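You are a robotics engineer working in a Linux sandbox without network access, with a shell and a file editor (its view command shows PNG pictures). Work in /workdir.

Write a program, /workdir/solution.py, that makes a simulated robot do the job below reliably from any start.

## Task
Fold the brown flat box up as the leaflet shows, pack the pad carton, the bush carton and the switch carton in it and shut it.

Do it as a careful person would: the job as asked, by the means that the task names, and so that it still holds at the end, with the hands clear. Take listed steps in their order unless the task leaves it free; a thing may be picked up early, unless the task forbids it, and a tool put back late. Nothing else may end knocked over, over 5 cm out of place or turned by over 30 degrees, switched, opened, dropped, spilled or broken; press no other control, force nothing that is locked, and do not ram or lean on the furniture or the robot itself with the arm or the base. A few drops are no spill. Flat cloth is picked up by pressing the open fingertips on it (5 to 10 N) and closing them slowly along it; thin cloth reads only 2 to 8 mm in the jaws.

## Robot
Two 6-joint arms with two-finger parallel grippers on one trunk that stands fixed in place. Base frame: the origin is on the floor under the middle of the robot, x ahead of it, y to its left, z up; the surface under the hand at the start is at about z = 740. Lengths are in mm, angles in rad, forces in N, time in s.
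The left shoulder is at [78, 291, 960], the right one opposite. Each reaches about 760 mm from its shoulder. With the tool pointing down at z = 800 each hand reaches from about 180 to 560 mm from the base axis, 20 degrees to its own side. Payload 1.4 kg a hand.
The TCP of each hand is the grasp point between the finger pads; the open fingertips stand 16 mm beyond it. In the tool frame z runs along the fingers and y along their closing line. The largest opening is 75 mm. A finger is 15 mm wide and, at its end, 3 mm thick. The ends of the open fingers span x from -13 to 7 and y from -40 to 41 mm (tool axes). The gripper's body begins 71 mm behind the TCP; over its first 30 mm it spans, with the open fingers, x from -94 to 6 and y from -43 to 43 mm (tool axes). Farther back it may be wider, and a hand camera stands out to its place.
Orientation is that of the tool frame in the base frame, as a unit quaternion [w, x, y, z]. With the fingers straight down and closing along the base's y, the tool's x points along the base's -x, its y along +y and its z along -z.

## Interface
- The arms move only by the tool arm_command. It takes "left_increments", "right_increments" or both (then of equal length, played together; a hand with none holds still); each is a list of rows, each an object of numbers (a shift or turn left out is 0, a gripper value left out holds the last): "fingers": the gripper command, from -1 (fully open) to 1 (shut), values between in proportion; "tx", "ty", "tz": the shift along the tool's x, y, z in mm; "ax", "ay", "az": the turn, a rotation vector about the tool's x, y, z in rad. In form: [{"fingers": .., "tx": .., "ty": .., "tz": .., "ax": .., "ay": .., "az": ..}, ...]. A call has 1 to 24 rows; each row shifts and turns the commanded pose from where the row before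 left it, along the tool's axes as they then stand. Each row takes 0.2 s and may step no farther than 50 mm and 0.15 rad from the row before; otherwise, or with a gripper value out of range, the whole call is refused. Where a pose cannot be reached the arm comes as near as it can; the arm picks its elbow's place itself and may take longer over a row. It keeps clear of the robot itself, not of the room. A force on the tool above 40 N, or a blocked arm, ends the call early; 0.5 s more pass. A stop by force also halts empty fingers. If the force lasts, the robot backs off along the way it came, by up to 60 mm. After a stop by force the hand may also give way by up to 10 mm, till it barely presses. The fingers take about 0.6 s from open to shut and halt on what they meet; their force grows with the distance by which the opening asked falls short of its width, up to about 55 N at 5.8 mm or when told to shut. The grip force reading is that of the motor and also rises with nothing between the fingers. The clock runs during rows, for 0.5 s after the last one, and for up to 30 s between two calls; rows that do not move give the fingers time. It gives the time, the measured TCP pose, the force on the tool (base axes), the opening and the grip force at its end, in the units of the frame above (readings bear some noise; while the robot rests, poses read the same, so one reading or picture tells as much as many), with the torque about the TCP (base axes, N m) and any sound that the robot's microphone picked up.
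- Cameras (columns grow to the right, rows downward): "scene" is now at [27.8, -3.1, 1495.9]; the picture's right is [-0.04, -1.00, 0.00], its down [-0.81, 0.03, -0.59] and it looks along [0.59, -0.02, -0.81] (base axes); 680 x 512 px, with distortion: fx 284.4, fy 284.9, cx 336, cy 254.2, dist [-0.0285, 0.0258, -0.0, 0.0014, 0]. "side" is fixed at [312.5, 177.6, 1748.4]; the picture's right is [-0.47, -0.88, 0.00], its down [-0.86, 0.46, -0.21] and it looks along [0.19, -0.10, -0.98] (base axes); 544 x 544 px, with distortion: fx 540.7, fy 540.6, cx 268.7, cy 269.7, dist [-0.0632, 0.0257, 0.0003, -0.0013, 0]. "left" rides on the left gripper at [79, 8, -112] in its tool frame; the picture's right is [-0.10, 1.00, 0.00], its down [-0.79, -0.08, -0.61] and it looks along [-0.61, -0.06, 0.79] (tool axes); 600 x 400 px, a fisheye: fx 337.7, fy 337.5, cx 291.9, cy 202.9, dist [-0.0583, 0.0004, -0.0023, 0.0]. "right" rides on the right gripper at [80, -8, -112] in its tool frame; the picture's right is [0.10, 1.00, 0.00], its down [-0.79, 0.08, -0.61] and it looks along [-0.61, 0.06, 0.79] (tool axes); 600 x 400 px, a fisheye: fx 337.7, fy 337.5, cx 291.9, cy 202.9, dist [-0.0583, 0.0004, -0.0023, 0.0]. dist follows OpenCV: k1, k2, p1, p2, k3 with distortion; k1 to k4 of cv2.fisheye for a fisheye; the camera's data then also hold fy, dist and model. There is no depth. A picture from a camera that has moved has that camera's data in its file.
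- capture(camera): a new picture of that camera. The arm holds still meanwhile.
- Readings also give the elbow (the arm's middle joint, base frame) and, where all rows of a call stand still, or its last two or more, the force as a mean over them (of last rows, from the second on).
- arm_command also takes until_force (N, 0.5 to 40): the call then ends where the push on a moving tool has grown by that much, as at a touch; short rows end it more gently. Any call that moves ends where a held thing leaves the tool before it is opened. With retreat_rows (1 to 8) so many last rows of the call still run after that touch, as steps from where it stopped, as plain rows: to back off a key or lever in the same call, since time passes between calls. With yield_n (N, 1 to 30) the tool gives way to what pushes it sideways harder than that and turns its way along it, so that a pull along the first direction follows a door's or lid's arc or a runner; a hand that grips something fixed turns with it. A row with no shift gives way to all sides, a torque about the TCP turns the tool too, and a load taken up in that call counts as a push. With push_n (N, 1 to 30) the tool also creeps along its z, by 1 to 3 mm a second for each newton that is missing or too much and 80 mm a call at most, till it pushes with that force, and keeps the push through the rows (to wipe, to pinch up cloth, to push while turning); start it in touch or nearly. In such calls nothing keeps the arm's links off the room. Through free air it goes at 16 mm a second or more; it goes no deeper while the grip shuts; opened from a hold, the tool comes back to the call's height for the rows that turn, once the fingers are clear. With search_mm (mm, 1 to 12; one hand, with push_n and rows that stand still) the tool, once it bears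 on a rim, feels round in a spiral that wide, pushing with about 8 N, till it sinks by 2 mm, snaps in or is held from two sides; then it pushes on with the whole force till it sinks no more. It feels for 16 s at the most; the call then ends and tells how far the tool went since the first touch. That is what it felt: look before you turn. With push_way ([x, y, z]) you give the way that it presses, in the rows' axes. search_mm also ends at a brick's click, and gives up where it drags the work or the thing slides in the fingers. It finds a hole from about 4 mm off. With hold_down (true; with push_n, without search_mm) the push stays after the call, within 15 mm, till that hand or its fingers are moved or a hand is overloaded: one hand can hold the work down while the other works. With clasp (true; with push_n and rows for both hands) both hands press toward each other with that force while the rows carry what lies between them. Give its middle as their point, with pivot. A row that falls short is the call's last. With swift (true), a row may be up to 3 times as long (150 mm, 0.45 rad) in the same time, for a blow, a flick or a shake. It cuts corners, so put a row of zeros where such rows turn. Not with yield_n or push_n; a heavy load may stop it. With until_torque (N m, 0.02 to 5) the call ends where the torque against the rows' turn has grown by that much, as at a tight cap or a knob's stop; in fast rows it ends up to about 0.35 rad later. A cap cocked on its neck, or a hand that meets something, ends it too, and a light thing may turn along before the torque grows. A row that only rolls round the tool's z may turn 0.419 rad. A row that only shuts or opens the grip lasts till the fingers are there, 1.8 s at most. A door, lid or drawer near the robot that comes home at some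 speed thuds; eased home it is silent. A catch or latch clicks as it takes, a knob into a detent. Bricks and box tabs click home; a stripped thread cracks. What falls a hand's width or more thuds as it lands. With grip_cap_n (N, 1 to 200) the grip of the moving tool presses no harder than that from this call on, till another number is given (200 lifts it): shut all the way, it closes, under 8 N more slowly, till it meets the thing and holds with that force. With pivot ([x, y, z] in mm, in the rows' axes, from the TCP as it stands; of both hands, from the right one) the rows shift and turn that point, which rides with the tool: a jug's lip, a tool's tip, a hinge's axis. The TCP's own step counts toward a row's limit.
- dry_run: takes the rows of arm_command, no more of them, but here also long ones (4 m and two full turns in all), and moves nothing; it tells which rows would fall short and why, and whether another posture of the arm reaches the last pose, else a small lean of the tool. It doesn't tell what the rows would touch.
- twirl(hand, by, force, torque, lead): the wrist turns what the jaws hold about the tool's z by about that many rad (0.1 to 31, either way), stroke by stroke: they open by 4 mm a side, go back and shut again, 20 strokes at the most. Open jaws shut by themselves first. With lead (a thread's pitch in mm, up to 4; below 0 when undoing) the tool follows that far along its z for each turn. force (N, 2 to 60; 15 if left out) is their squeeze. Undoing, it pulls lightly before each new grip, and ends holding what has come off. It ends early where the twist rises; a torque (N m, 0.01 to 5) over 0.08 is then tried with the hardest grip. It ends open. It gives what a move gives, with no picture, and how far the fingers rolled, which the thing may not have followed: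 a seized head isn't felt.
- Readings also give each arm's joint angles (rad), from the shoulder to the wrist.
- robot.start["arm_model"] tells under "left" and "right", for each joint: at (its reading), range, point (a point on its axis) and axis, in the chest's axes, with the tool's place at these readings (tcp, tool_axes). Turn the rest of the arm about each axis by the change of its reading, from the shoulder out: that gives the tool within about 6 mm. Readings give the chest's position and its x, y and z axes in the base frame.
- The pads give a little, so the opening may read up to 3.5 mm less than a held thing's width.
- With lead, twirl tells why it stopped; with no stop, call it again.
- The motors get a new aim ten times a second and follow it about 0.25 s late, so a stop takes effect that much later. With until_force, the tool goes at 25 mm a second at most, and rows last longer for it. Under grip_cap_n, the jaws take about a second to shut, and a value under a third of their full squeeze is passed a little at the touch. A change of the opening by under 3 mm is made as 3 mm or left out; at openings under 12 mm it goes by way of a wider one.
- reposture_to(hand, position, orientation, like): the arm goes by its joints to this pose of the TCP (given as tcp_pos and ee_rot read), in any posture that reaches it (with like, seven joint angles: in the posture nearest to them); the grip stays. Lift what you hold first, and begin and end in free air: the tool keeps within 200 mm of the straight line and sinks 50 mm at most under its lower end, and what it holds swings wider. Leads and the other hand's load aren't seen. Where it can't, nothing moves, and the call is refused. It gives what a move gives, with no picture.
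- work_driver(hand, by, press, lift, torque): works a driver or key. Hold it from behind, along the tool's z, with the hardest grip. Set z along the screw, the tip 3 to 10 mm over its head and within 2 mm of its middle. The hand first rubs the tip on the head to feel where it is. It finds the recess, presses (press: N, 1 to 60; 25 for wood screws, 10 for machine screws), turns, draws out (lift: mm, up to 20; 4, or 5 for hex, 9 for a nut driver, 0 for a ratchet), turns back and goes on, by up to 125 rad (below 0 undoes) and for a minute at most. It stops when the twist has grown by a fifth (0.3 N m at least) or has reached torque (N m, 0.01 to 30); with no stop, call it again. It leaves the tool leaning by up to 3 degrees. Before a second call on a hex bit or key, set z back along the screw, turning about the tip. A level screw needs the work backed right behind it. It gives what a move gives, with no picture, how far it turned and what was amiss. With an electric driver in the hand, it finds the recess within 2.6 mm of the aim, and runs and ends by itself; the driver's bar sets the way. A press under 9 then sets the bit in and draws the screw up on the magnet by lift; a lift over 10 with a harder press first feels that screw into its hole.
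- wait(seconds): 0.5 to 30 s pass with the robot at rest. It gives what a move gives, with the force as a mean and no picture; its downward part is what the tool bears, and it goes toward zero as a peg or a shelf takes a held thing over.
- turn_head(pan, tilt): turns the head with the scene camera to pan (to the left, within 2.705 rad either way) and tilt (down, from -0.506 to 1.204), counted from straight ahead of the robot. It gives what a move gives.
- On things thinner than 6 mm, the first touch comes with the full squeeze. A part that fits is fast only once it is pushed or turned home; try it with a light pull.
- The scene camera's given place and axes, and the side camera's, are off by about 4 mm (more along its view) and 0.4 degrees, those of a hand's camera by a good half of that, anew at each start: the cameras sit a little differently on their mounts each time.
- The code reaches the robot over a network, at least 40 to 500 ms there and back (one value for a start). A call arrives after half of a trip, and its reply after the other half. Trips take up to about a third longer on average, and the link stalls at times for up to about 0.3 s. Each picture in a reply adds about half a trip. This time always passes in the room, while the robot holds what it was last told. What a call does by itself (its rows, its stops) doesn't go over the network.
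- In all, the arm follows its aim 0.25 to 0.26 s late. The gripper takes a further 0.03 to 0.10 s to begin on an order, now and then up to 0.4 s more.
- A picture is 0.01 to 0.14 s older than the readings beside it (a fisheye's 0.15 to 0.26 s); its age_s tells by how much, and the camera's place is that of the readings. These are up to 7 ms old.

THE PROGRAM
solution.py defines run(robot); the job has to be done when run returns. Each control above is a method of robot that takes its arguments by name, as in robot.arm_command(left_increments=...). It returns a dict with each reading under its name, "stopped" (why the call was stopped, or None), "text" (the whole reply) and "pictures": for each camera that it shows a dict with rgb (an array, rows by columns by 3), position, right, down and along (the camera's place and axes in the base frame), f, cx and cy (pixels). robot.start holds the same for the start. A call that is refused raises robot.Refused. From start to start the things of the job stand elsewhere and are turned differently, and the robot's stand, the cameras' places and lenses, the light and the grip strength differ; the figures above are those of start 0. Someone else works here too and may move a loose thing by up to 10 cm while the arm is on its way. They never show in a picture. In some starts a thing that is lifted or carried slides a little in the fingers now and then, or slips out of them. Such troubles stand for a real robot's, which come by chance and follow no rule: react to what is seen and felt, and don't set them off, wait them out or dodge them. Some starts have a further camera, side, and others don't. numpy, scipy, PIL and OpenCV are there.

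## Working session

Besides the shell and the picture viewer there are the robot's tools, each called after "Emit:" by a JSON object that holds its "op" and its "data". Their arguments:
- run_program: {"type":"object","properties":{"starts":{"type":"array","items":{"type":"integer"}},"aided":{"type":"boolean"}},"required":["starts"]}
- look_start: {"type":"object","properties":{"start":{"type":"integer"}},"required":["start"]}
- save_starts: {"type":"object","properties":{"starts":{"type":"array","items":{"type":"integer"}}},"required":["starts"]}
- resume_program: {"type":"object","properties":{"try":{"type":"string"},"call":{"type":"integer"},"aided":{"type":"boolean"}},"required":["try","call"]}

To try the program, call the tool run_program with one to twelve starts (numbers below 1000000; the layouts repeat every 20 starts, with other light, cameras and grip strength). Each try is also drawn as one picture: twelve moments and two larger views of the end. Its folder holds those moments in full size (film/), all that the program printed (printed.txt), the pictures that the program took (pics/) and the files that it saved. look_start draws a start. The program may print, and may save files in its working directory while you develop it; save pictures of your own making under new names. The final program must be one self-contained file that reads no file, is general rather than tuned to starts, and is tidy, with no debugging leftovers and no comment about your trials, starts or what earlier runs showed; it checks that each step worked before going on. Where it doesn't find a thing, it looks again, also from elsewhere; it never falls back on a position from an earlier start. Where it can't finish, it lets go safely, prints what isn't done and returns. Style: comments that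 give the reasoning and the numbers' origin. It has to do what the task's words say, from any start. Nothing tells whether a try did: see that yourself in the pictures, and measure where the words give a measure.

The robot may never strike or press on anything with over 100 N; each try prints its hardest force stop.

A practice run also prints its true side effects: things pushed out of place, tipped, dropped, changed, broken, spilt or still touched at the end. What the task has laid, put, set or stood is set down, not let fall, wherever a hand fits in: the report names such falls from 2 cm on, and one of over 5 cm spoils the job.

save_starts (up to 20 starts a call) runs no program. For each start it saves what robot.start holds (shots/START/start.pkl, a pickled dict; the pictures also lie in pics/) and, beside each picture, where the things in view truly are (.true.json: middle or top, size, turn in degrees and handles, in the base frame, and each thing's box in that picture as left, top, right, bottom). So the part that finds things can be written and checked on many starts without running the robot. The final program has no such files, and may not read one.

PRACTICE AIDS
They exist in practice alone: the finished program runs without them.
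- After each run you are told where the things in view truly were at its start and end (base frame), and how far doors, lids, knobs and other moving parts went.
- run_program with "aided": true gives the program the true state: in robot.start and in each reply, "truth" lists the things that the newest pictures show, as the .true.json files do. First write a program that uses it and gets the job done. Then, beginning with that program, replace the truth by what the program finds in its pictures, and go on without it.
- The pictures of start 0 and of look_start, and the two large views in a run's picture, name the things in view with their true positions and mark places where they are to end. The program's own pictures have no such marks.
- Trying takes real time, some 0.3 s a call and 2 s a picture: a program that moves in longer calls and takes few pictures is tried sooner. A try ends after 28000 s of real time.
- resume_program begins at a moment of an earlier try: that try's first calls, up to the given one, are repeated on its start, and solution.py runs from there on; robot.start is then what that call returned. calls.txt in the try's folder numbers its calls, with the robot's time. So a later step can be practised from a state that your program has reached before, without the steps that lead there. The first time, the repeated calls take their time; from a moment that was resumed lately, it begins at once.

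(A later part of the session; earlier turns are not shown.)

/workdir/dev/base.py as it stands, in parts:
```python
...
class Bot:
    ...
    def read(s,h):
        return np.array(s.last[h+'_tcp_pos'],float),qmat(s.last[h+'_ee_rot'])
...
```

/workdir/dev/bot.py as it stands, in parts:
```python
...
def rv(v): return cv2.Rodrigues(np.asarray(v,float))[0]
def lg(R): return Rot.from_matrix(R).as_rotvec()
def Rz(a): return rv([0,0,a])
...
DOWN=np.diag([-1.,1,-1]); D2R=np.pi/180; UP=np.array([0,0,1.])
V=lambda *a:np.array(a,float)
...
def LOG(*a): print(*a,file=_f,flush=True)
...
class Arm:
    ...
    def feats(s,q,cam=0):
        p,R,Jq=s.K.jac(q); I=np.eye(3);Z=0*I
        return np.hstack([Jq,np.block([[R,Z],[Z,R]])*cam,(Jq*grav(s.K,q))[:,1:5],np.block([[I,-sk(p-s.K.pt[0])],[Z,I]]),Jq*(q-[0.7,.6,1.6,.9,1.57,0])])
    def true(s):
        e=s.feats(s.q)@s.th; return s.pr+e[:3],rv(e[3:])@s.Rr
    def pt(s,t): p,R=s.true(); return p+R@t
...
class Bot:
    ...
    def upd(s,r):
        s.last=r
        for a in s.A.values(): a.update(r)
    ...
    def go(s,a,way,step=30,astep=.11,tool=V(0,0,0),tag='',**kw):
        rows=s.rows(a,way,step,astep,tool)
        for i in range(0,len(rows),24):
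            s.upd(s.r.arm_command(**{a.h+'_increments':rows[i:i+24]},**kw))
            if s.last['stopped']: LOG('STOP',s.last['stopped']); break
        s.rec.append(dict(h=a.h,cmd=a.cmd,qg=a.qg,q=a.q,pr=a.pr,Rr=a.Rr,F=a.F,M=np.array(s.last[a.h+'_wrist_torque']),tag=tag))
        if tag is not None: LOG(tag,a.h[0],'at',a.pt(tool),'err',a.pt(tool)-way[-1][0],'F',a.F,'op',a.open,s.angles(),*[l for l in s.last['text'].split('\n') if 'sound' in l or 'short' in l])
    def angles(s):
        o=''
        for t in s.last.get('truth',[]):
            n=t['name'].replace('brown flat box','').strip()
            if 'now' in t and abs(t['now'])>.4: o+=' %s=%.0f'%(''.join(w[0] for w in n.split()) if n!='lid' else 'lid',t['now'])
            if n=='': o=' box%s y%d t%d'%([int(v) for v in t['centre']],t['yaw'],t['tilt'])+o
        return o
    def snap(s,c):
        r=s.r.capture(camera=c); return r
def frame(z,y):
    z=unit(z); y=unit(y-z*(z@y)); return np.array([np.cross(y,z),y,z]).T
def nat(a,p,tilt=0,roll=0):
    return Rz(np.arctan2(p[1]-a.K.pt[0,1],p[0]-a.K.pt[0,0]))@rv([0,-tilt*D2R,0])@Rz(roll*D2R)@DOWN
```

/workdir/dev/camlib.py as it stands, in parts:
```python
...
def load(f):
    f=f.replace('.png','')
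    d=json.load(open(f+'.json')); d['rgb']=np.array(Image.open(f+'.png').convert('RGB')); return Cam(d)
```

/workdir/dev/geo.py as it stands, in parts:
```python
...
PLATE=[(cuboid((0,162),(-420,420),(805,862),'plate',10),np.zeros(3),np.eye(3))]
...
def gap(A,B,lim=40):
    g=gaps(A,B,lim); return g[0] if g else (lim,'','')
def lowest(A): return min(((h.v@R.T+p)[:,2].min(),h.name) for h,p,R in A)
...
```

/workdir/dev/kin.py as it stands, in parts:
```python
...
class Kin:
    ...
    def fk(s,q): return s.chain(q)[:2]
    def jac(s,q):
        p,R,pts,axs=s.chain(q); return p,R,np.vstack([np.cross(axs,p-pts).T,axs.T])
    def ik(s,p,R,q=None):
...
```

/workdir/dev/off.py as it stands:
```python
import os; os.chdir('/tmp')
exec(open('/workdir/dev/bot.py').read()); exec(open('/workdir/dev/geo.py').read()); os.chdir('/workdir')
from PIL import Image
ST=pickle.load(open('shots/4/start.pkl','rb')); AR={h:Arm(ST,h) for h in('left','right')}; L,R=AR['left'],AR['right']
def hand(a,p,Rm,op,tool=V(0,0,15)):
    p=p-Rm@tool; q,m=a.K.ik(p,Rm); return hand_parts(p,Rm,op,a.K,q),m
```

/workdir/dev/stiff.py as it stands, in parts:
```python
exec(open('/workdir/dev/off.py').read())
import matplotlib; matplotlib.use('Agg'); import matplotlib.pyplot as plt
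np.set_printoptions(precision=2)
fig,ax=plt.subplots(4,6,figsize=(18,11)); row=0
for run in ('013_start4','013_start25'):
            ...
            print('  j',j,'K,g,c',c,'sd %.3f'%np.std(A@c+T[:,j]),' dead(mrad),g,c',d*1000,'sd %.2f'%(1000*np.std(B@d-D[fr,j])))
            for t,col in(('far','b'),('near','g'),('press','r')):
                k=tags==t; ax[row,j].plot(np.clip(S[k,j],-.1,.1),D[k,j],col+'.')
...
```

```bash
cd /workdir; cat > dev/plot.py <<'E'
def plot(cells,cols,out='/workdir/pics/m.png',w=260,h=190):
    rows=(len(cells)+cols-1)//cols; im=np.full((rows*h,cols*w,3),255,'u1'); C={'r':(0,0,220),'g':(0,150,0),'b':(220,0,0),'k':(0,0,0),'m':(200,0,200),'c':(200,200,0)}
    for i,(title,ser) in enumerate(cells):
        x0,y0=i%cols*w,i//cols*h; X=np.concatenate([np.ravel(s[0]) for s in ser]); Y=np.concatenate([np.ravel(s[1]) for s in ser])
        xa,xb,ya,yb=np.nanmin(X),np.nanmax(X)+1e-9,np.nanmin(Y),np.nanmax(Y)+1e-9
        f=lambda x,y:(int(x0+8+(x-xa)/(xb-xa)*(w-16)),int(y0+h-8-(y-ya)/(yb-ya)*(h-36)))
        cv2.rectangle(im,(x0,y0),(x0+w-1,y0+h-1),(150,150,150))
        if xa<0<xb: cv2.line(im,f(0,ya),f(0,yb),(200,200,200))
        if ya<0<yb: cv2.line(im,f(xa,0),f(xb,0),(200,200,200))
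        for s in ser:
            P=[f(a,b) for a,b in zip(s[0],s[1]) if np.isfinite(a+b)]
            for p in P: cv2.circle(im,p,2,C[s[2][0]],-1)
            if '-' in s[2]: cv2.polylines(im,[np.array(P)],False,C[s[2][0]])
        cv2.putText(im,title,(x0+3,y0+11),0,.38,(0,0,0)); cv2.putText(im,'x %.3g..%.3g y %.3g..%.3g'%(xa,xb,ya,yb),(x0+3,y0+23),0,.36,(0,0,0))
    cv2.imwrite(out,im)
E
python3 - <<'E'
s=open('/workdir/dev/stiff.py').read()
s=s.replace("import matplotlib; matplotlib.use('Agg'); import matplotlib.pyplot as plt","exec(open('/workdir/dev/plot.py').read())").replace("fig,ax=plt.subplots(4,6,figsize=(18,11)); row=0","cells=[]")
i=s.index("            for t,col in")
s=s[:i]+"            cells.append((f'{h} {j}',[(np.clip(S[tags==t,j],-.1,.1),D[tags==t,j]*1000,c) for t,c in(('far','b'),('near','g'))]))\nplot(cells,6)\n"
open('/workdir/dev/stiff.py','w').write(s)
E
python3 dev/stiff.py
```

```text
013_start4 left fk res [0.89 0.58 0.7  3.36 2.8  2.37]
  j 0 K,g,c [45.11  0.   -0.04] sd 0.287  dead(mrad),g,c [3.68 0.   0.22] sd 3.14
  j 1 K,g,c [68.11  0.   -0.12] sd 1.130  dead(mrad),g,c [ 7.15 -0.86 16.18] sd 7.76
  j 2 K,g,c [73.58 -0.2   1.24] sd 0.676  dead(mrad),g,c [ 11.75   4.75 -29.89] sd 3.87
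  j 3 K,g,c [ 8.28  0.71 -0.57] sd 0.673  dead(mrad),g,c [10.38 -0.87  1.78] sd 3.82
  j 4 K,g,c [7.99 1.29 0.  ] sd 0.141  dead(mrad),g,c [ -0.51 -23.97  -6.25] sd 0.33
  j 5 K,g,c [ 6.57  2.16 -0.  ] sd 0.076  dead(mrad),g,c [  5.79 -33.41  -1.56] sd 2.98
013_start4 right fk res [0.68 0.87 0.67 2.25 2.99 3.32]
  j 0 K,g,c [31.22  0.    0.03] sd 0.239  dead(mrad),g,c [ 3.36  0.   -0.39] sd 1.69
  j 1 K,g,c [56.93  0.28 -1.9 ] sd 0.825  dead(mrad),g,c [  3.96   3.25 -21.54] sd 8.13
  j 2 K,g,c [71.26 -0.24  1.39] sd 0.531  dead(mrad),g,c [ 6.15 -5.07 23.86] sd 6.98
  j 3 K,g,c [ 9.94  0.27 -0.27] sd 0.524  dead(mrad),g,c [ 8.75  3.54 -1.3 ] sd 1.91
  j 4 K,g,c [8.85 1.25 0.02] sd 0.128  dead(mrad),g,c [  2.36 120.66   2.63] sd 2.43
  j 5 K,g,c [ 5.37  1.67 -0.  ] sd 0.053  dead(mrad),g,c [ 7.26 43.86  0.7 ] sd 1.56
013_start25 left fk res [0.61 0.83 0.7  3.52 3.35 2.84]
  j 0 K,g,c [51.11  0.    0.04] sd 0.278  dead(mrad),g,c [ 2.22  0.   -0.26] sd 2.13
  j 1 K,g,c [58.22  0.19 -1.44] sd 1.079  dead(mrad),g,c [ 3.11  1.25 -1.89] sd 9.02
  j 2 K,g,c [76.78  0.37 -1.45] sd 0.537  dead(mrad),g,c [  8.36   2.29 -17.99] sd 4.62
  j 3 K,g,c [ 8.37  0.33 -0.31] sd 0.597  dead(mrad),g,c [ 6.51 -2.36  4.47] sd 2.23
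  j 4 K,g,c [ 8.72  0.83 -0.01] sd 0.138  dead(mrad),g,c [ -1.74 -33.99  -9.32] sd 2.50
  j 5 K,g,c [6.52 0.99 0.02] sd 0.057  dead(mrad),g,c [   6.16 -211.5    -3.31] sd 4.09
013_start25 right fk res [0.73 0.82 0.83 3.4  2.59 3.15]
  j 0 K,g,c [41.14  0.    0.04] sd 0.226  dead(mrad),g,c [ 4.62  0.   -1.4 ] sd 2.26
  j 1 K,g,c [66.54  0.34 -2.26] sd 0.936  dead(mrad),g,c [ 7.85 -1.    7.83] sd 8.63
  j 2 K,g,c [74.64 -0.02  0.01] sd 0.452  dead(mrad),g,c [ 10.7    2.64 -14.71] sd 3.34
  j 3 K,g,c [ 7.57  0.64 -0.51] sd 0.487  dead(mrad),g,c [10.35 -0.25 -0.01] sd 3.00
  j 4 K,g,c [10.41  0.65  0.02] sd 0.151  dead(mrad),g,c [ 4.06 65.22  2.09] sd 0.86
  j 5 K,g,c [7.05 1.54 0.01] sd 0.063  dead(mrad),g,c [  8.22 232.42  -3.58] sd 1.76
```

View /workdir/pics/m.png

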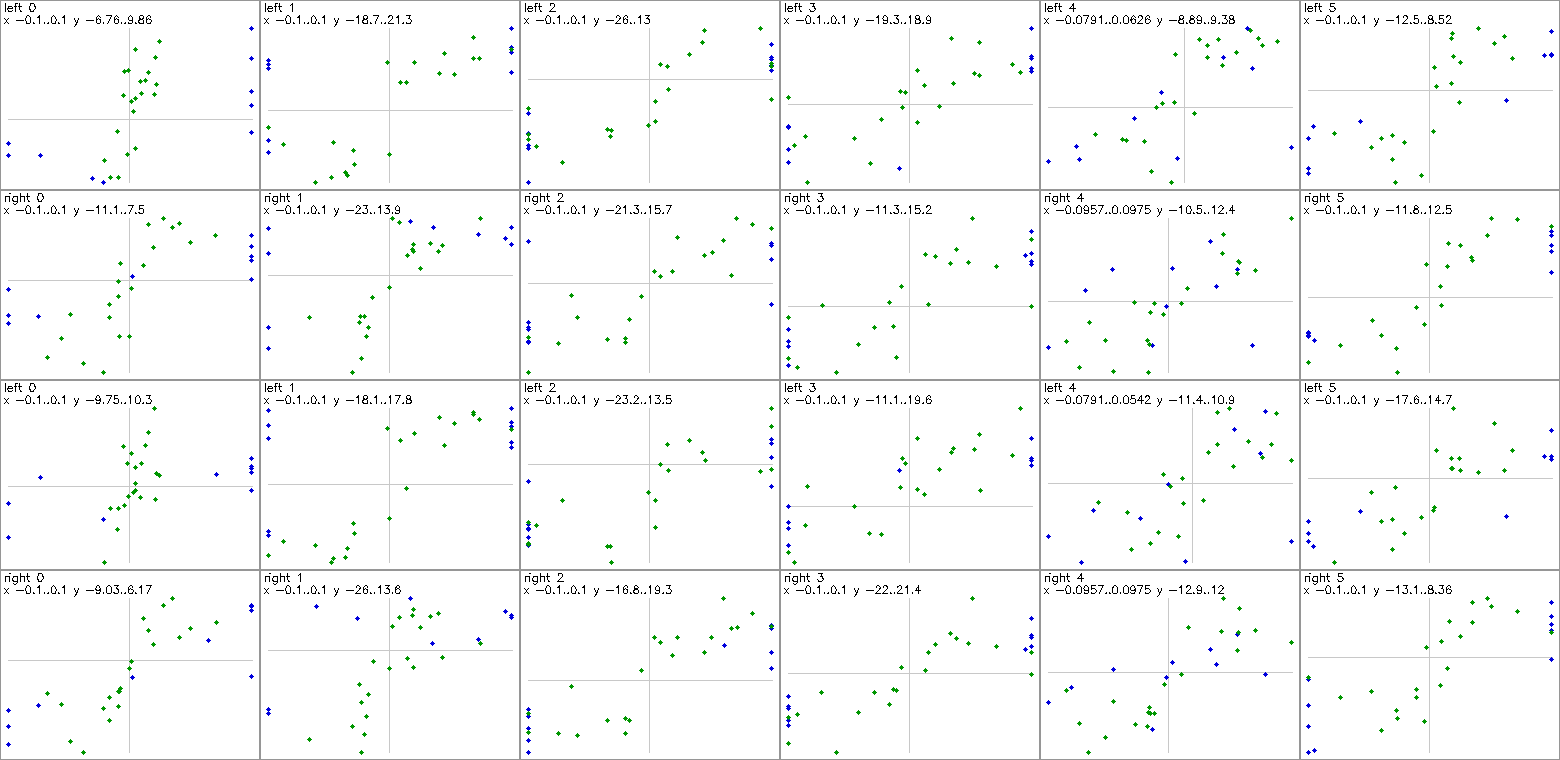

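```bash
cd /workdir
cat > dev/bot2.py <<'E'
exec(open('/workdir/dev/bot.py').read())
KP=V(70,75,75,10,10,10); DEAD=V(4,9,9,9,5,7)/1000
TIP=V(0,0,15); Z3=np.zeros(3)
class Arm2(Arm):
    def __init__(s,start,h):
        super().__init__(start,h); s.side=np.zeros(6); s.force=Z3; s.qd=s.q.copy(); s.bias=np.zeros(6); s.grip=-1; s.tool=TIP
    def joints(s,p,R):
        q,m=s.K.ik(p,R,s.qd); e=s.feats(q)@s.th
        q,m=s.K.ik(p-e[:3],rv(-e[3:])@R,q)
        if m<0.02: raise RuntimeError(f'{s.h} unreachable {p} {R[:,2]*10} {q*57.3} {m}')
        return q
    def row(s,q,f=None):
        pc,Rc=s.K.fk(q); t=s.cmd[1].T@(pc-s.cmd[0]); o=lg(s.cmd[1].T@Rc); s.cmd=(pc,Rc); s.qc=q
        d=dict(tx=t[0],ty=t[1],tz=t[2],ax=o[0],ay=o[1],az=o[2])
        if f is not None: d['fingers']=f
        return {k:float(v) for k,v in d.items()}
    def plan(s,way,step,astep,tool):
        out=[]
        for w in way:
            p,R=np.array(w[0],float),w[1]; f=w[2] if len(w)>2 else None; F=np.array(w[3],float) if len(w)>3 else Z3
            p0,R0=s.goal; p0=p0+R0@tool; om=lg(R0.T@R); F0=s.force
            n=int(max(1,np.ceil(np.linalg.norm(p-p0)/step-1e-6),np.ceil(np.linalg.norm(om)/astep),np.ceil(np.linalg.norm(F-F0)/3)))
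            for i in range(1,n+1):
                Ri=R0@rv(om*i/n); pi=p0+(p-p0)*i/n-Ri@tool; Fi=F0+(F-F0)*i/n
                q=s.joints(pi,Ri); Jq=s.K.jac(q)[2]
                lead=Jq.T@np.r_[Fi,np.cross(Ri@tool,Fi)]/1000/KP
                d=q+lead-s.qd-getattr(s,'lead',0); s.side=np.clip(s.side+d/.002,-1,1)
                s.qd,s.lead,s.goal,s.force=q,lead,(pi,Ri),Fi
                out.append(s.row(q+lead+DEAD*s.side+s.bias,f))
        return out
class Bot2(Bot):
    def __init__(s,robot):
        s.r=robot; s.last=robot.start; s.A={h:Arm2(robot.start,h) for h in('left','right')}; s.L=s.A['left']; s.R=s.A['right']; s.rec=[]
    def rows(s,a,way,step,astep,tool): return a.plan(way,step,astep,tool)
    def go(s,a,way,step=28,astep=.09,tool=TIP,tag='',**kw):
        a.tool=tool; super().go(a,way,step,astep,tool,tag,**kw)
    def settle(s,a,n=3,tol=1.2,tag=''):
        for i in range(n):
            e=a.qd-a.q; Jq=a.K.jac(a.q)[2]
            if np.linalg.norm((Jq@e)[:3]+np.cross((Jq@e)[3:],a.Rr@a.tool))<tol: break
            k=np.abs(e)>.0015; new=np.where(k,np.sign(e),a.side); same=new*a.side>0
            qc=np.where(k,np.where(same,a.qc+e,a.qd+DEAD*new),a.qc); a.side=new
            s.upd(s.r.arm_command(**{a.h+'_increments':[a.row(qc),{}]}))
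            if tag is not None: LOG('  settle',a.pt(a.tool)-a.goal[0]-a.goal[1]@a.tool,(a.qd-a.q)*1000)
    def box(s):
        T={t['name']:t for t in s.last['truth']}; t=T['brown flat box']; return V(*t['centre'][:2],740),Rz(t['yaw']*D2R)
E
cat > /tmp/t1.py <<'E'
exec(open('/workdir/dev/off.py').read())
tb=V(295.1,-14.3,740); Rb=Rz(182.2*D2R); W=lambda x,y,z:tb+Rb@V(x,y,z)
T=V(0,37.5,15)
# left front ear (far): lifter pushes along box +y at x=-122
for hy,tilt,roll in [(20,30,0),(40,35,0),(40,40,-60),(40,40,60)]:
  Rh=nat(R,W(-122,hy,0),tilt,roll); H,m=hand(R,W(-122,hy,3),Rh,0)
  print(hy,tilt,roll,'m%.2f'%m,gap(H,PLATE),lowest(H))
  for al in (20,):
   for sg in(1,-1):
    out=-Rb[:,1]
    Rs=frame(-out*np.sin(al*D2R)-UP*np.cos(al*D2R),out*sg)
    o=[]
    for r,z in ((65,0),(35,35),(0,50),(-38,25)):
        A,m=hand(L,W(-122,-68-r,z),Rs,0); o.append(('%.2f'%m,gap(A,H)))
    print('   ',al,sg,o)
E
python3 /tmp/t1.py
```

```text
20 30 0 m1.11 (40, '', '') (np.float64(739.75), 'tip+')
    20 1 [('1.02', (40, '', '')), ('0.91', (31.2, 'body', 'body')), ('0.86', (10.8, 'body', 'body')), ('0.91', (-14.5, 'body', 'body'))]
    20 -1 [('-0.66', (40, '', '')), ('-0.57', (40, '', '')), ('-0.48', (10.8, 'body', 'body')), ('-0.40', (-13.0, 'body', 'body'))]
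40 35 0 m0.95 (40, '', '') (np.float64(739.2717531637181), 'tip+')
    20 1 [('1.02', (40, '', '')), ('0.91', (40, '', '')), ('0.86', (27.9, 'body', 'body')), ('0.91', (0.7, 'body', 'body'))]
    20 -1 [('-0.66', (40, '', '')), ('-0.57', (40, '', '')), ('-0.48', (27.9, 'body', 'body')), ('-0.40', (1.4, 'body', 'body'))]
40 40 -60 m0.79 (40, '', '') (np.float64(739.797599470066), 'tip-')
    20 1 [('1.02', (40, '', '')), ('0.91', (40, '', '')), ('0.86', (40, '', '')), ('0.91', (35.3, 'body', 'body'))]
    20 -1 [('-0.66', (40, '', '')), ('-0.57', (40, '', '')), ('-0.48', (40, '', '')), ('-0.40', (35.3, 'body', 'body'))]
40 40 60 m0.78 (40, '', '') (np.float64(739.797599470066), 'tip+')
    20 1 [('1.02', (40, '', '')), ('0.91', (40, '', '')), ('0.86', (25.5, 'body', 'body')), ('0.91', (6.7, 'body', 'body'))]
    20 -1 [('-0.66', (40, '', '')), ('-0.57', (40, '', '')), ('-0.48', (25.5, 'body', 'body')), ('-0.40', (-7.1, 'body', 'body'))]
```

```bash
cd /workdir; cat > dev/e8.py <<'E'
exec(open('/workdir/dev/bot2.py').read())
def run(robot):
    b=Bot2(robot); L,R=b.L,b.R
    for h,th in pickle.load(open('/workdir/dev/cal4.pkl','rb')).items(): b.A[h].th=th; b.A[h].goal=b.A[h].true()
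    tb=V(295.1,-14.3,740); Rb=Rz(182.2*D2R); W=lambda x,y,z:tb+Rb@V(x,y,z)
    b.go(R,[([300,-420,950],DOWN)],tag=None); b.go(L,[([300,420,950],DOWN)],tag=None); b.snap('side')
    Rh=nat(R,W(-122,40,0),40,-60)
    b.go(R,[(W(-122,60,160),nat(R,W(-122,40,0),25,-60),1),(W(-122,40,12),Rh)]); b.settle(R)
    b.go(R,[(W(-122,40,3),Rh),(W(-122,40,3),Rh,1,-18*UP)],step=5,tag='hold')
    out=-Rb[:,1]; al=15*D2R
    Rs=frame(-out*np.sin(al)-UP*np.cos(al),out); T=V(0,37.5,15)
    S=lambda r,z:W(-122,-68-r,z)
    A=lambda th,r=45:S(r*np.cos(th*D2R)+2*np.sin(th*D2R),1.5+r*np.sin(th*D2R)-2*np.cos(th*D2R))
    rad=lambda th:-(out*np.cos(th*D2R)+UP*np.sin(th*D2R))
    b.go(L,[(S(67,90),Rs,-1),(S(67,10),Rs)],tool=T); b.settle(L)
    b.go(L,[(S(67,0),Rs,-1,-3*UP)],tool=T,step=4,tag='down')
    b.go(L,[(S(59,0),Rs,-1,-2*UP+8*rad(0))],tool=T,step=3,tag='in')
    for th,f in ((5,8),(10,8),(20,6),(30,4),(45,2)): b.go(L,[(A(th,59),Rs,-1,f*rad(0))],tool=T,step=3,tag='up%d'%th)
    b.go(L,[(A(60,50),Rs)],tool=T,step=3,tag='up60')
    prev=65
    for th in (80,100,120,140,160):
        b.go(L,[(A(t),Rs) for t in range(prev,th+1,5)],tool=T,step=5,tag='push%d'%th)
        b.go(L,[(A(t),Rs) for t in range(th,max(th-75,25),-8)],tool=T,step=8,tag='back')
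        b.upd(robot.wait(seconds=10)); LOG(b.angles())
        prev=max(th-70,30)
    b.snap('left')
E
cp dev/e8.py solution.py
```

```text
(no output)
```

Emit:
{"op": "run_program", "data": {"starts": [4], "aided": true}}

```text
start 4: the program ran to its end; ended at 123 s after 34 calls; force stops 0; side effects: kit box left side is still touched; picture: runs/014_start4/film.png
truly, at the start (base frame, mm): brown flat box middle [295.0, -14.0, 741.0], turned -178.0 degrees; pad carton middle [271.0, 326.0, 748.0], turned 116.0 degrees; brown flat box inside top [295.0, -16.0, 743.0], turned -178.0 degrees; bush carton middle [503.0, -250.0, 750.0], turned -6.0 degrees; switch carton middle [396.0, -402.0, 751.0], turned 65.0 degrees; brown flat box front wall middle [291.0, 83.0, 741.0], turned to -0.0 degrees (shut 90.0, open 0.0); brown flat box wall top middle [290.0, 112.0, 741.0], turned to -0.0 degrees (shut 90.0, open 0.0); brown flat box left lid wing middle [419.0, -202.0, 741.0], turned to 0.0 degrees (shut 90.0, open 0.0); brown flat box inner wall middle [289.0, 140.0, 741.0], turned to -0.0 degrees (shut 90.0, open 0.0); brown flat box lid middle [303.0, -203.0, 741.0], turned to 0.0 degrees (shut 90.0, open 0.0); brown flat box left front ear middle [418.0, 89.0, 741.0], turned to -0.0 degrees (shut 90.0, open 0.0); brown flat box left back ear middle [426.0, -106.0, 741.0], turned to 0.0 degrees (shut 90.0, open 0.0); brown flat box back wall middle [299.0, -111.0, 741.0], turned to -0.0 degrees (shut 90.0, open 0.0); brown flat box lid flap middle [306.0, -291.0, 741.0], turned to 0.0 degrees (shut 90.0, open 0.0); brown flat box left side middle [422.0, -9.0, 741.0], turned to 0.0 degrees (shut 90.0, open 0.0); brown flat box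 right front ear middle [164.0, 78.0, 741.0], turned to -0.0 degrees (shut 90.0, open 0.0)
truly, at the end (base frame, mm): brown flat box middle [297.0, -13.0, 741.0], turned -178.0 degrees; pad carton middle [271.0, 326.0, 748.0], turned 116.0 degrees; brown flat box inside top [297.0, -15.0, 743.0], turned -178.0 degrees; bush carton middle [503.0, -250.0, 750.0], turned -6.0 degrees; switch carton middle [396.0, -402.0, 751.0], turned 65.0 degrees; brown flat box left side middle [424.0, -8.0, 741.0], turned to 0.0 degrees (shut 90.0, open 0.0); brown flat box left back ear middle [428.0, -104.0, 742.0], turned to 0.4 degrees (shut 90.0, open 0.0); brown flat box left front ear middle [419.0, 90.0, 742.0], turned to 0.0 degrees (shut 90.0, open 0.0); brown flat box back wall middle [301.0, -110.0, 741.0], turned to 0.1 degrees (shut 90.0, open 0.0); brown flat box left lid wing middle [421.0, -200.0, 741.0], turned to 0.0 degrees (shut 90.0, open 0.0); brown flat box front wall middle [292.0, 84.0, 742.0], turned to -0.0 degrees (shut 90.0, open 0.0); brown flat box wall top middle [291.0, 113.0, 742.0], turned to -0.0 degrees (shut 90.0, open 0.0); brown flat box inner wall middle [290.0, 141.0, 742.0], turned to -0.0 degrees (shut 90.0, open 0.0); brown flat box lid middle [305.0, -202.0, 742.0], turned to -0.1 degrees (shut 90.0, open 0.0); brown flat box right side middle [170.0, -19.0, 742.0], turned to -0.0 degrees (shut 90.0, open 0.0); brown flat box right back ear middle [174.0, -115.0, 742.0], turned to 0.0 degrees (shut 90.0, open 0.0)
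truly, parts that move: brown flat box front wall turns from 90 (shut) to 0 (open) degrees: -0 at the start, -0 to -0 on the way, -0 at the end; brown flat box wall top turns from 90 (shut) to 0 (open) degrees: -0 at the start, -0 to -0 on the way, -0 at the end; brown flat box left lid wing turns from 90 (shut) to 0 (open) degrees: 0 at the start, 0 to 0 on the way, 0 at the end; brown flat box inner wall turns from 90 (shut) to 0 (open) degrees: -0 at the start, -0 to -0 on the way, -0 at the end; brown flat box lid turns from 90 (shut) to 0 (open) degrees: 0 at the start, -0.1 to 0 on the way, -0.1 at the end; brown flat box left front ear turns from 90 (shut) to 0 (open) degrees: -0 at the start, -0 to 5.8 on the way, 0 at the end; brown flat box left back ear turns from 90 (shut) to 0 (open) degrees: 0 at the start, 0 to 0.4 on the way, 0.4 at the end; brown flat box back wall turns from 90 (shut) to 0 (open) degrees: -0 at the start, -0 to 0.1 on the way, 0.1 at the end
```

```bash
cd /workdir; cat $(ls -d runs/* | tail -1)/log.txt
```

```text
 r at [417.2 -49.6 751.1] err [-1.3 -0.  -0.9] F [ 0.7 -0.2  1.3] op 0.0  box[295, -14, 741] y-178 t0
  settle [ 0.3  0.4 -0.5] [-0.8  0.1 -5.3 11.9 -2.2 -2.7]
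hold r at [415.3 -53.7 740.9] err [-3.3 -4.1 -2.1] F [-1.2 -2.2 20.9] op 0.0  box[296, -13, 741] y-178 t0
 l at [410.6 124.1 751.4] err [-1.3 -1.2  1.4] F [-1.4  0.1  1. ] op 75.0  box[296, -13, 741] y-178 t0
  settle [-4.9  1.6 -4.5] [ -1.6  -6.2 -10.9   3.3  -2.   -2.9]
  settle [-1.4  0.7 -1.3] [-0.6 -4.2  1.1 -3.7  0.   2.1]
  settle [ 2.8 -2.1  0.7] [-0.6 -2.2 10.1  1.3  5.  -2.9]
down l at [409.6 127.  738.5] err [-2.3  1.7 -1.5] F [-1.9 -1.1  4.9] op 74.9  box[296, -13, 741] y-178 t0
in l at [410.5 112.  743. ] err [-1.6 -5.3  3. ] F [-5.6 11.1  0.7] op 75.0  box[296, -13, 741] y-178 t0 lfe=2
up5 l at [410.8 112.  745.6] err [-1.3 -5.2  1. ] F [-1.4  8.5 -1.4] op 75.0  box[296, -13, 741] y-178 t0 lfe=4
up10 l at [411.1 111.6 747.5] err [-1.  -5.1 -2.2] F [ 1.5  7.4 -0.3] op 75.0  box[296, -13, 741] y-178 t0 lfe=6
up20 l at [414.5  87.3 762.8] err [  2.2 -27.1   3. ] F [-1.2  0.8  0.1] op 75.0  box[296, -13, 741] y-178 t0
up30 l at [414.9  89.6 769.6] err [  2.5 -20.8   0.3] F [ 0.3  0.1 -1.6] op 75.0  box[296, -13, 741] y-178 t0
up45 l at [412.3  89.8 779.9] err [ -0.4 -11.6  -1.9] F [-0.3  0.5 -1.3] op 75.0  box[296, -13, 741] y-178 t0
up60 l at [412.9  84.7 785.8] err [-0.4 -0.3  2. ] F [-3.7  1.8  0.3] op 75.0  box[296, -13, 741] y-178 t0
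push80 l at [413.   67.9 787. ] err [-1.1 -0.2  1.5] F [-2.8  2.2  0.3] op 75.0  box[296, -13, 741] y-178 t0
back l at [411.6  98.3 761.9] err [-1.3  0.8 -1.7] F [ 1.2 -0.6  0.9] op 75.0  box[296, -13, 741] y-178 t0
 box[296, -13, 741] y-178 t0
push100 l at [413.9  52.4 787.6] err [-0.7 -0.1  1.5] F [-4.3  2.7 -0.7] op 75.0  box[296, -13, 741] y-178 t0
back l at [412.3  98.6 760.6] err [-0.5 -0.4 -0.3] F [-1.9  0.2  1.8] op 75.0  box[296, -13, 741] y-178 t0
 box[296, -13, 741] y-178 t0
push120 l at [414.2  36.7 783.4] err [-1.  -0.9  1.9] F [-3.1  1.2  0.1] op 75.0  box[296, -13, 741] y-178 t0
back l at [410.2  91.5 770. ] err [-3.   1.6 -3.6] F [ 3.  -1.  -0.4] op 75.0  box[296, -13, 741] y-178 t0
 box[296, -13, 741] y-178 t0
push140 l at [416.4  24.5 774.3] err [ 0.7 -0.7  2.3] F [0.5 0.8 0.5] op 75.0  box[296, -13, 741] y-178 t0
back l at [410.3  77.8 778.7] err [-3.4  0.8 -3.8] F [ 1.7 -1.3  0.1] op 75.0  box[296, -13, 741] y-178 t0
 box[297, -13, 741] y-178 t0
push160 l at [415.6  16.5 761.4] err [-0.4 -0.3  2.6] F [-1.8  2.   0.2] op 75.0  box[297, -13, 741] y-178 t0
back l at [411.8  63.2 782.4] err [-2.5  1.3 -4. ] F [ 2.3 -0.8 -0.9] op 75.0  box[297, -13, 741] y-178 t0
 box[297, -13, 741] y-178 t0
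```

```bash
cd /workdir; cat > dev/e9.py <<'E'
exec(open('/workdir/dev/bot2.py').read())
def run(robot):
    b=Bot2(robot); L,R=b.L,b.R
    for h,th in pickle.load(open('/workdir/dev/cal4.pkl','rb')).items(): b.A[h].th=th; b.A[h].goal=b.A[h].true()
    tb=V(295.1,-14.3,740); Rb=Rz(182.2*D2R); W=lambda x,y,z:tb+Rb@V(x,y,z)
    b.go(R,[([300,-420,950],DOWN)],tag=None); b.go(L,[([300,420,950],DOWN)],tag=None); b.snap('side')
    Rh=nat(R,W(-122,40,0),40,-60)
    b.go(R,[(W(-122,60,160),nat(R,W(-122,40,0),25,-60),1),(W(-122,40,12),Rh)]); 
    b.go(R,[(W(-122,40,3),Rh),(W(-122,40,3),Rh,1,-25*UP)],step=5,tag='hold')
    out=-Rb[:,1]; T=V(0,37.5,15)
    S=lambda r,z:W(-122,-68-r,z)
    A=lambda th,r=45:S(r*np.cos(th*D2R),r*np.sin(th*D2R))
    rad=lambda th:-(out*np.cos(th*D2R)+UP*np.sin(th*D2R))
    ang=lambda:[t['now'] for t in b.last['truth'] if t['name'].endswith('left front ear')][0]
    for al,f in ((15,4),(2,4),(30,4),(15,8),(2,8),(30,8),(15,14),(2,14),(30,14)):
        Rs=frame(-out*np.sin(al*D2R)-UP*np.cos(al*D2R),out); LOG('lean',al,'f',f)
        b.go(L,[(S(69,50),Rs,-1),(S(69,10),Rs)],tool=T,tag=None)
        b.go(L,[(S(67,0),Rs,-1,-4*UP)],tool=T,step=4,tag='down')
        b.go(L,[(S(59,0),Rs,-1,-5*UP+(f+3)*rad(0))],tool=T,step=3,tag='in')
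        if f==8: b.snap('left')
        o=[]
        for th in (0,3,6,9,12,15,18,22,26,30):
            b.go(L,[(A(th,59),Rs,-1,f*rad(0))],tool=T,step=3,tag=None); p=L.pt(T); o.append('%.1f/%.1f(%.0f,%.0f)'%(p[2]-740,ang()*1.03,L.F[1],L.F[2]))
            if p[1]<100 and ang()<3: break
        LOG('   ',*o)
        if ang()>20: break
        b.go(L,[(S(40,50),Rs)],tool=T,tag=None)
    else: return
    b.go(L,[(A(45,56),Rs,-1,2*rad(0)),(A(60,50),Rs)],tool=T,step=3,tag='up60')
    prev=65
    for th in (80,100,120,140,160):
        b.go(L,[(A(t),Rs) for t in range(prev,th+1,5)],tool=T,step=5,tag='push%d'%th)
        b.go(L,[(A(t),Rs) for t in range(th,max(th-75,25),-8)],tool=T,step=8,tag='back')
        b.upd(robot.wait(seconds=10)); LOG(b.angles())
        prev=max(th-70,30)
    b.snap('left')
E
cp dev/e9.py solution.py
```

```text
(no output)
```

Emit:
{"op": "run_program", "data": {"starts": [4], "aided": true}}

```text
start 4: the program ran to its end; ended at 125 s after 35 calls; force stops 0; side effects: kit box left side is still touched; picture: runs/015_start4/film.png
truly, at the start (base frame, mm): brown flat box middle [295.0, -14.0, 741.0], turned -178.0 degrees; pad carton middle [271.0, 326.0, 748.0], turned 116.0 degrees; brown flat box inside top [295.0, -16.0, 743.0], turned -178.0 degrees; bush carton middle [503.0, -250.0, 750.0], turned -6.0 degrees; switch carton middle [396.0, -402.0, 751.0], turned 65.0 degrees; brown flat box front wall middle [291.0, 83.0, 741.0], turned to -0.0 degrees (shut 90.0, open 0.0); brown flat box wall top middle [290.0, 112.0, 741.0], turned to -0.0 degrees (shut 90.0, open 0.0); brown flat box left lid wing middle [419.0, -202.0, 741.0], turned to 0.0 degrees (shut 90.0, open 0.0); brown flat box inner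 wall middle [289.0, 140.0, 741.0], turned to -0.0 degrees (shut 90.0, open 0.0); brown flat box lid middle [303.0, -203.0, 741.0], turned to 0.0 degrees (shut 90.0, open 0.0); brown flat box left front ear middle [418.0, 89.0, 741.0], turned to -0.0 degrees (shut 90.0, open 0.0); brown flat box left back ear middle [426.0, -106.0, 741.0], turned to 0.0 degrees (shut 90.0, open 0.0); brown flat box back wall middle [299.0, -111.0, 741.0], turned to -0.0 degrees (shut 90.0, open 0.0); brown flat box lid flap middle [306.0, -291.0, 741.0], turned to 0.0 degrees (shut 90.0, open 0.0); brown flat box left side middle [422.0, -9.0, 741.0], turned to 0.0 degrees (shut 90.0, open 0.0); brown flat box right front ear middle [164.0, 78.0, 741.0], turned to -0.0 degrees (shut 90.0, open 0.0)
truly, at the end (base frame, mm): brown flat box middle [298.0, -15.0, 741.0], turned -178.0 degrees; pad carton middle [271.0, 326.0, 748.0], turned 116.0 degrees; brown flat box inside top [298.0, -17.0, 743.0], turned -178.0 degrees; bush carton middle [503.0, -250.0, 750.0], turned -6.0 degrees; switch carton middle [396.0, -402.0, 751.0], turned 65.0 degrees; brown flat box left side middle [425.0, -11.0, 741.0], turned to -0.0 degrees (shut 90.0, open 0.0); brown flat box left back ear middle [428.0, -107.0, 742.0], turned to 0.3 degrees (shut 90.0, open 0.0); brown flat box left front ear middle [421.0, 85.0, 751.0], turned to 18.7 degrees (shut 90.0, open 0.0); brown flat box back wall middle [301.0, -113.0, 741.0], turned to 0.0 degrees (shut 90.0, open 0.0); brown flat box front wall middle [294.0, 82.0, 742.0], turned to 0.0 degrees (shut 90.0, open 0.0); brown flat box left lid wing middle [421.0, -203.0, 741.0], turned to 0.0 degrees (shut 90.0, open 0.0); brown flat box wall top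 middle [293.0, 111.0, 742.0], turned to -0.0 degrees (shut 90.0, open 0.0); brown flat box inner wall middle [292.0, 139.0, 742.0], turned to -0.0 degrees (shut 90.0, open 0.0); brown flat box lid middle [305.0, -205.0, 742.0], turned to -0.0 degrees (shut 90.0, open 0.0); brown flat box right side middle [171.0, -20.0, 742.0], turned to -0.0 degrees (shut 90.0, open 0.0); brown flat box right back ear middle [174.0, -117.0, 742.0], turned to 0.0 degrees (shut 90.0, open 0.0)
truly, parts that move: brown flat box front wall turns from 90 (shut) to 0 (open) degrees: -0 at the start, -0 to 0.1 on the way, 0 at the end; brown flat box wall top turns from 90 (shut) to 0 (open) degrees: -0 at the start, -0 to -0 on the way, -0 at the end; brown flat box left lid wing turns from 90 (shut) to 0 (open) degrees: 0 at the start, 0 to 0 on the way, 0 at the end; brown flat box inner wall turns from 90 (shut) to 0 (open) degrees: -0 at the start, -0 to -0 on the way, -0 at the end; brown flat box lid turns from 90 (shut) to 0 (open) degrees: 0 at the start, 0 to 0 on the way, -0 at the end; brown flat box left front ear turns from 90 (shut) to 0 (open) degrees: -0 at the start, -0 to 55.1 on the way, 18.7 at the end; brown flat box left back ear turns from 90 (shut) to 0 (open) degrees: 0 at the start, 0 to 0.3 on the way, 0.3 at the end; brown flat box back wall turns from 90 (shut) to 0 (open) degrees: -0 at the start, -0 to -0 on the way, 0 at the end
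```

```bash
cd /workdir; cat $(ls -d runs/* | tail -1)/log.txt
```

```text
 r at [417.2 -49.6 751.8] err [-1.3 -0.  -0.2] F [1.1 0.4 1.1] op 0.0  box[295, -14, 741] y-178 t0
STOP stopped in row 11 (right hand): the arm was blocked (hand on something outside); the commanded pose is now the measured one
hold r at [418.2 -49.4 747.7] err [-0.4  0.2  4.7] F [-0.4 -1.   1.3] op 0.0  box[296, -13, 741] y-178 t0
lean 15 f 4
down l at [406.8 130.2 738.4] err [-5.   4.9 -1.6] F [-3.5  1.4  6.8] op 74.9  box[296, -13, 741] y-178 t0
in l at [410.3 110.9 739.1] err [-1.8 -6.4 -0.9] F [-3.6  7.2  6.5] op 75.0  box[297, -16, 741] y-178 t0
    0.3/0.5(3,-1) 1.2/0.8(3,-0) 1.8/1.3(2,-2) 3.8/3.2(2,-2) 8.0/7.2(3,-1) 8.6/8.0(4,-1) 11.6/10.8(3,-2) 15.4/14.8(3,-1) 19.4/19.2(3,-1) 23.7/23.4(3,-2)
up60 l at [412.3  94.7 781.5] err [-1.1 11.4 -1.8] F [-1.4  3.2  0.9] op 75.0  box[297, -16, 741] y-178 t0 lfe=45
push80 l at [412.7  85.8 788.1] err [-1.4 19.6  3.8] F [-2.6  5.8  3.2] op 75.0  box[297, -16, 741] y-178 t0 lfe=55
back l at [412.1  97.6 762.8] err [-0.8  1.1 -1.1] F [-0.3 -0.7  1.7] op 75.0  box[297, -16, 741] y-178 t0 lfe=25
 box[298, -16, 741] y-178 t0 lfe=23
push100 l at [412.7  53.1 782.1] err [-2.   2.6 -2.3] F [-2.3  1.6  0.1] op 75.0  box[298, -16, 741] y-178 t0 lfe=23
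back l at [411.2  99.2 755.7] err [-1.6  1.1 -5.4] F [ 2.4 -1.2  0.1] op 75.0  box[298, -16, 741] y-178 t0 lfe=16
 box[298, -16, 741] y-178 t0 lfe=15
push120 l at [413.1  39.2 778. ] err [-2.2  3.4 -0.9] F [-2.   1.8  0.6] op 75.0  box[298, -16, 741] y-178 t0 lfe=19
back l at [410.   91.5 766.4] err [-3.2  3.1 -7. ] F [ 3.9 -2.  -0.9] op 75.0  box[298, -16, 741] y-178 t0 lfe=19
 box[298, -16, 741] y-178 t0 lfe=19
push140 l at [415.   26.1 767.2] err [-0.7  2.2 -1.7] F [-2.5  2.1  0.2] op 75.0  box[298, -16, 741] y-178 t0 lfe=19
back l at [410.7  78.4 773.6] err [-3.1  3.3 -8.2] F [ 0.3 -1.2  0.3] op 75.0  box[298, -16, 741] y-178 t0 lfe=19
 box[298, -16, 741] y-178 t0 lfe=19
push160 l at [414.3  18.5 753.2] err [-1.8  2.5 -2.2] F [-2.2  3.1  0.7] op 75.0  box[298, -16, 741] y-178 t0 lfe=19
back l at [412.3  63.4 777.4] err [-2.1  3.5 -7.6] F [ 2.4 -1.9 -1.1] op 75.0  box[298, -16, 741] y-178 t0 lfe=19
 box[298, -15, 741] y-178 t0 lfe=19
```

```bash
cd /workdir
python3 - <<'E'
s=open('/workdir/dev/bot.py').read()
s=s.replace("if s.last['stopped']: LOG('STOP',s.last['stopped']); break","if s.last['stopped']: LOG('STOP',s.last['stopped']); a.resync(); break")
open('/workdir/dev/bot.py','w').write(s)
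s=open('/workdir/dev/bot2.py').read()
s=s.replace("    def joints(s,p,R):","    def resync(s):\n        s.cmd=(s.pr,s.Rr); s.goal=s.true(); s.qd=s.q.copy(); s.qc=s.q.copy(); s.force=Z3; s.lead=0\n    def joints(s,p,R):")
open('/workdir/dev/bot2.py','w').write(s)
E
cat > dev/e10.py <<'E'
exec(open('/workdir/dev/bot2.py').read())
def fold(b,a,O,out,Re,al,ths,name,shut=False,f=4,ysign=1,pitch=0):
    ax=np.cross(out,UP); Rs=frame(-out*np.sin(al*D2R)-UP*np.cos(al*D2R),out*ysign)@rv([0,pitch*D2R,0]); T=V(0,(-2.5 if shut else 37.5)*ysign,15); g=1 if shut else -1
    S=lambda r,z:O+out*r+UP*z
    A=lambda th,r:S(r*np.cos(th*D2R),r*np.sin(th*D2R))
    B=lambda th,r=Re-16:A(th,r)+1.5*(UP+out*np.sin(th*D2R)-UP*np.cos(th*D2R))
    b.go(a,[(S(Re+10,70),Rs,g),(S(Re+10,10),Rs)],tool=T,tag=None)
    b.go(a,[(S(Re+8,0),Rs,g,-4*UP),(S(Re,0),Rs,g,-5*UP-(f+3)*out)],tool=T,step=3,tag='in')
    for th in (10,25,45): b.go(a,[(A(t,Re),Rs,g,-f*out*(1-t/70)+UP*f/2*min(1,t/20)) for t in range(th-10,th+1,5)],tool=T,step=4,tag='up%d'%th)
    b.go(a,[(A(45,Re)+Rs[:,2]*18,Rs)],tool=T,step=4,tag='under')
    prev=40
    for th in ths:
        b.go(a,[(B(t),Rs) for t in range(prev,th+1,5)],tool=T,step=5,tag='push%d'%th)
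        prev=max(th-65,20)
        b.go(a,[(B(t),Rs) for t in range(th,prev-1,-5)],tool=T,step=8,tag='back')
        b.upd(b.r.wait(seconds=20)); LOG(b.angles())
    b.go(a,[(B(prev)+out*15,Rs),(B(prev)+out*25+UP*70,Rs)],tool=T,tag='away')
def run(robot):
    b=Bot2(robot); L,R=b.L,b.R
    for h,th in pickle.load(open('/workdir/dev/cal4.pkl','rb')).items(): b.A[h].th=th; b.A[h].goal=b.A[h].true()
    tb=V(295.1,-14.3,740); Rb=Rz(182.2*D2R); W=lambda x,y,z:tb+Rb@V(x,y,z)
    b.go(R,[([300,-420,950],DOWN)],tag=None); b.go(L,[([300,420,950],DOWN)],tag=None); b.snap('side')
    Rh=nat(R,W(-122,40,0),40,-60)
    b.go(R,[(W(-122,60,160),nat(R,W(-122,40,0),25,-60),1),(W(-122,40,12),Rh)]); 
    b.go(R,[(W(-122,40,3),Rh),(W(-122,40,3),Rh,1,-15*UP)],step=5,tag='hold')
    fold(b,L,W(-122,-68,0),-Rb[:,1],59,15,(75,90,110,130,150),'lfe')
    b.snap('left')
    b.go(R,[(W(-122,40,30),Rh)]); Rh=nat(R,W(-55,20,0),45,-85)
    b.go(R,[(W(-55,20,30),Rh),(W(-55,20,3),Rh),(W(-55,20,3),Rh,1,-15*UP)],step=8,tag='hold')
    tb,Rb=b.box()
    fold(b,L,W(-101.5,-10,0),-Rb[:,0],51,15,(75,90,110,130),'ls',f=5,ysign=1)
    b.snap('left')
E
cp dev/e10.py solution.py
cat > /tmp/t1.py <<'E'
exec(open('/workdir/dev/off.py').read())
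tb=V(295.1,-14.3,740); Rb=Rz(182.2*D2R); W=lambda x,y,z:tb+Rb@V(x,y,z)
out=-Rb[:,0]
T=V(0,37.5,15)
for hx,hy,tilt,roll in [(-55,20,45,-85),(-55,35,48,-85),(-55,50,48,-85)]:
  Rh=nat(R,W(hx,hy,0),tilt,roll); H,m=hand(R,W(hx,hy,3),Rh,0)
  print(hx,hy,tilt,roll,'m%.2f'%m,gap(H,PLATE),lowest(H))
  for al,pitch in ((15,0),(15,15),(15,-15),(15,-25)):
    Rs=frame(-out*np.sin(al*D2R)-UP*np.cos(al*D2R),V(1,0,0))@rv([0,pitch*D2R,0])
    o=[]
    for r,z in ((60,0),(28,30),(0,35),(-22,28)):
        A,m=hand(L,W(-101.5-r,-10,z),Rs,75,T); o.append(('%.2f'%m,gap(A,H)))
    print('   ',al,pitch,Rs[:,2],o)
E
python3 /tmp/t1.py
```

```text
-55 20 45 -85 m0.49 (25.7, 'cam', 'plate') (np.float64(741.190583238539), 'tip-')
    15 0 [-0.3 -0.  -1. ] [('-9.00', (1.5, 'tail-', 'body')), ('0.09', (10.1, 'tail-', 'body')), ('0.22', (5.8, 'tail-', 'body')), ('0.33', (-3.5, 'tail-', 'body'))]
    15 15 [-0.2  0.2 -0.9] [('-9.00', (-7.8, 'tail-', 'body')), ('-9.00', (-13.6, 'body', 'body')), ('-9.00', (-16.1, 'tail-', 'motor')), ('-0.11', (-19.6, 'tail-', 'motor'))]
    15 -15 [-0.2 -0.3 -0.9] [('0.41', (28.2, 'tail-', 'body')), ('0.47', (24.8, 'mid-', 'body')), ('0.56', (13.0, 'tip-', 'body')), ('0.65', (10.9, 'mid-', 'body'))]
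    15 -25 [-0.2 -0.4 -0.9] [('0.63', (34.6, 'tip-', 'tip+')), ('0.68', (28.5, 'tip-', 'body')), ('0.76', (16.6, 'tip-', 'body')), ('0.85', (19.3, 'mid-', 'body'))]
-55 35 48 -85 m0.42 (22.8, 'cam', 'plate') (np.float64(741.098365424872), 'tip-')
    15 0 [-0.3 -0.  -1. ] [('-9.00', (12.8, 'tail-', 'body')), ('0.09', (18.9, 'body', 'body')), ('0.22', (14.2, 'tail-', 'body')), ('0.33', (4.1, 'tail-', 'body'))]
    15 15 [-0.2  0.2 -0.9] [('-9.00', (2.3, 'tail-', 'body')), ('-9.00', (-6.2, 'tail-', 'body')), ('-9.00', (-7.9, 'body', 'body')), ('-0.11', (-14.7, 'body', 'body'))]
    15 -15 [-0.2 -0.3 -0.9] [('0.41', (38.9, 'body', 'body')), ('0.47', (34.4, 'mid-', 'body')), ('0.56', (23.1, 'tip-', 'body')), ('0.65', (22.2, 'mid-', 'body'))]
    15 -25 [-0.2 -0.4 -0.9] [('0.63', (40, '', '')), ('0.68', (38.1, 'tip-', 'body')), ('0.76', (27.5, 'tip-', 'body')), ('0.85', (29.6, 'mid-', 'body'))]
-55 50 48 -85 m0.38 (22.6, 'cam', 'plate') (np.float64(741.098365424872), 'tip-')
    15 0 [-0.3 -0.  -1. ] [('-9.00', (19.0, 'tail-', 'body')), ('0.09', (23.8, 'body', 'body')), ('0.22', (19.3, 'tail-', 'body')), ('0.33', (8.8, 'tail-', 'body'))]
    15 15 [-0.2  0.2 -0.9] [('-9.00', (7.1, 'tail-', 'body')), ('-9.00', (-1.0, 'tail-', 'body')), ('-9.00', (-5.4, 'tail-', 'body')), ('-0.11', (-13.7, 'body', 'body'))]
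    15 -15 [-0.2 -0.3 -0.9] [('0.41', (40, '', '')), ('0.47', (40, '', '')), ('0.56', (32.4, 'mid-', 'body')), ('0.65', (29.8, 'tail-', 'body'))]
    15 -25 [-0.2 -0.4 -0.9] [('0.63', (40, '', '')), ('0.68', (40, '', '')), ('0.76', (37.9, 'mid-', 'body')), ('0.85', (38.3, 'mid-', 'body'))]
```

```bash
cd /workdir; sed -i "s/T=V(0,(-2.5/T=V(-4*np.sign(pitch),(-2.5/; s/W(-55,20,0),45,-85/W(-55,30,0),47,-85/; s/W(-55,20,/W(-55,30,/g; s/f=5,ysign=1)/f=5,ysign=1,pitch=-20)/" dev/e10.py; cp dev/e10.py solution.py
```

```text
(no output)
```

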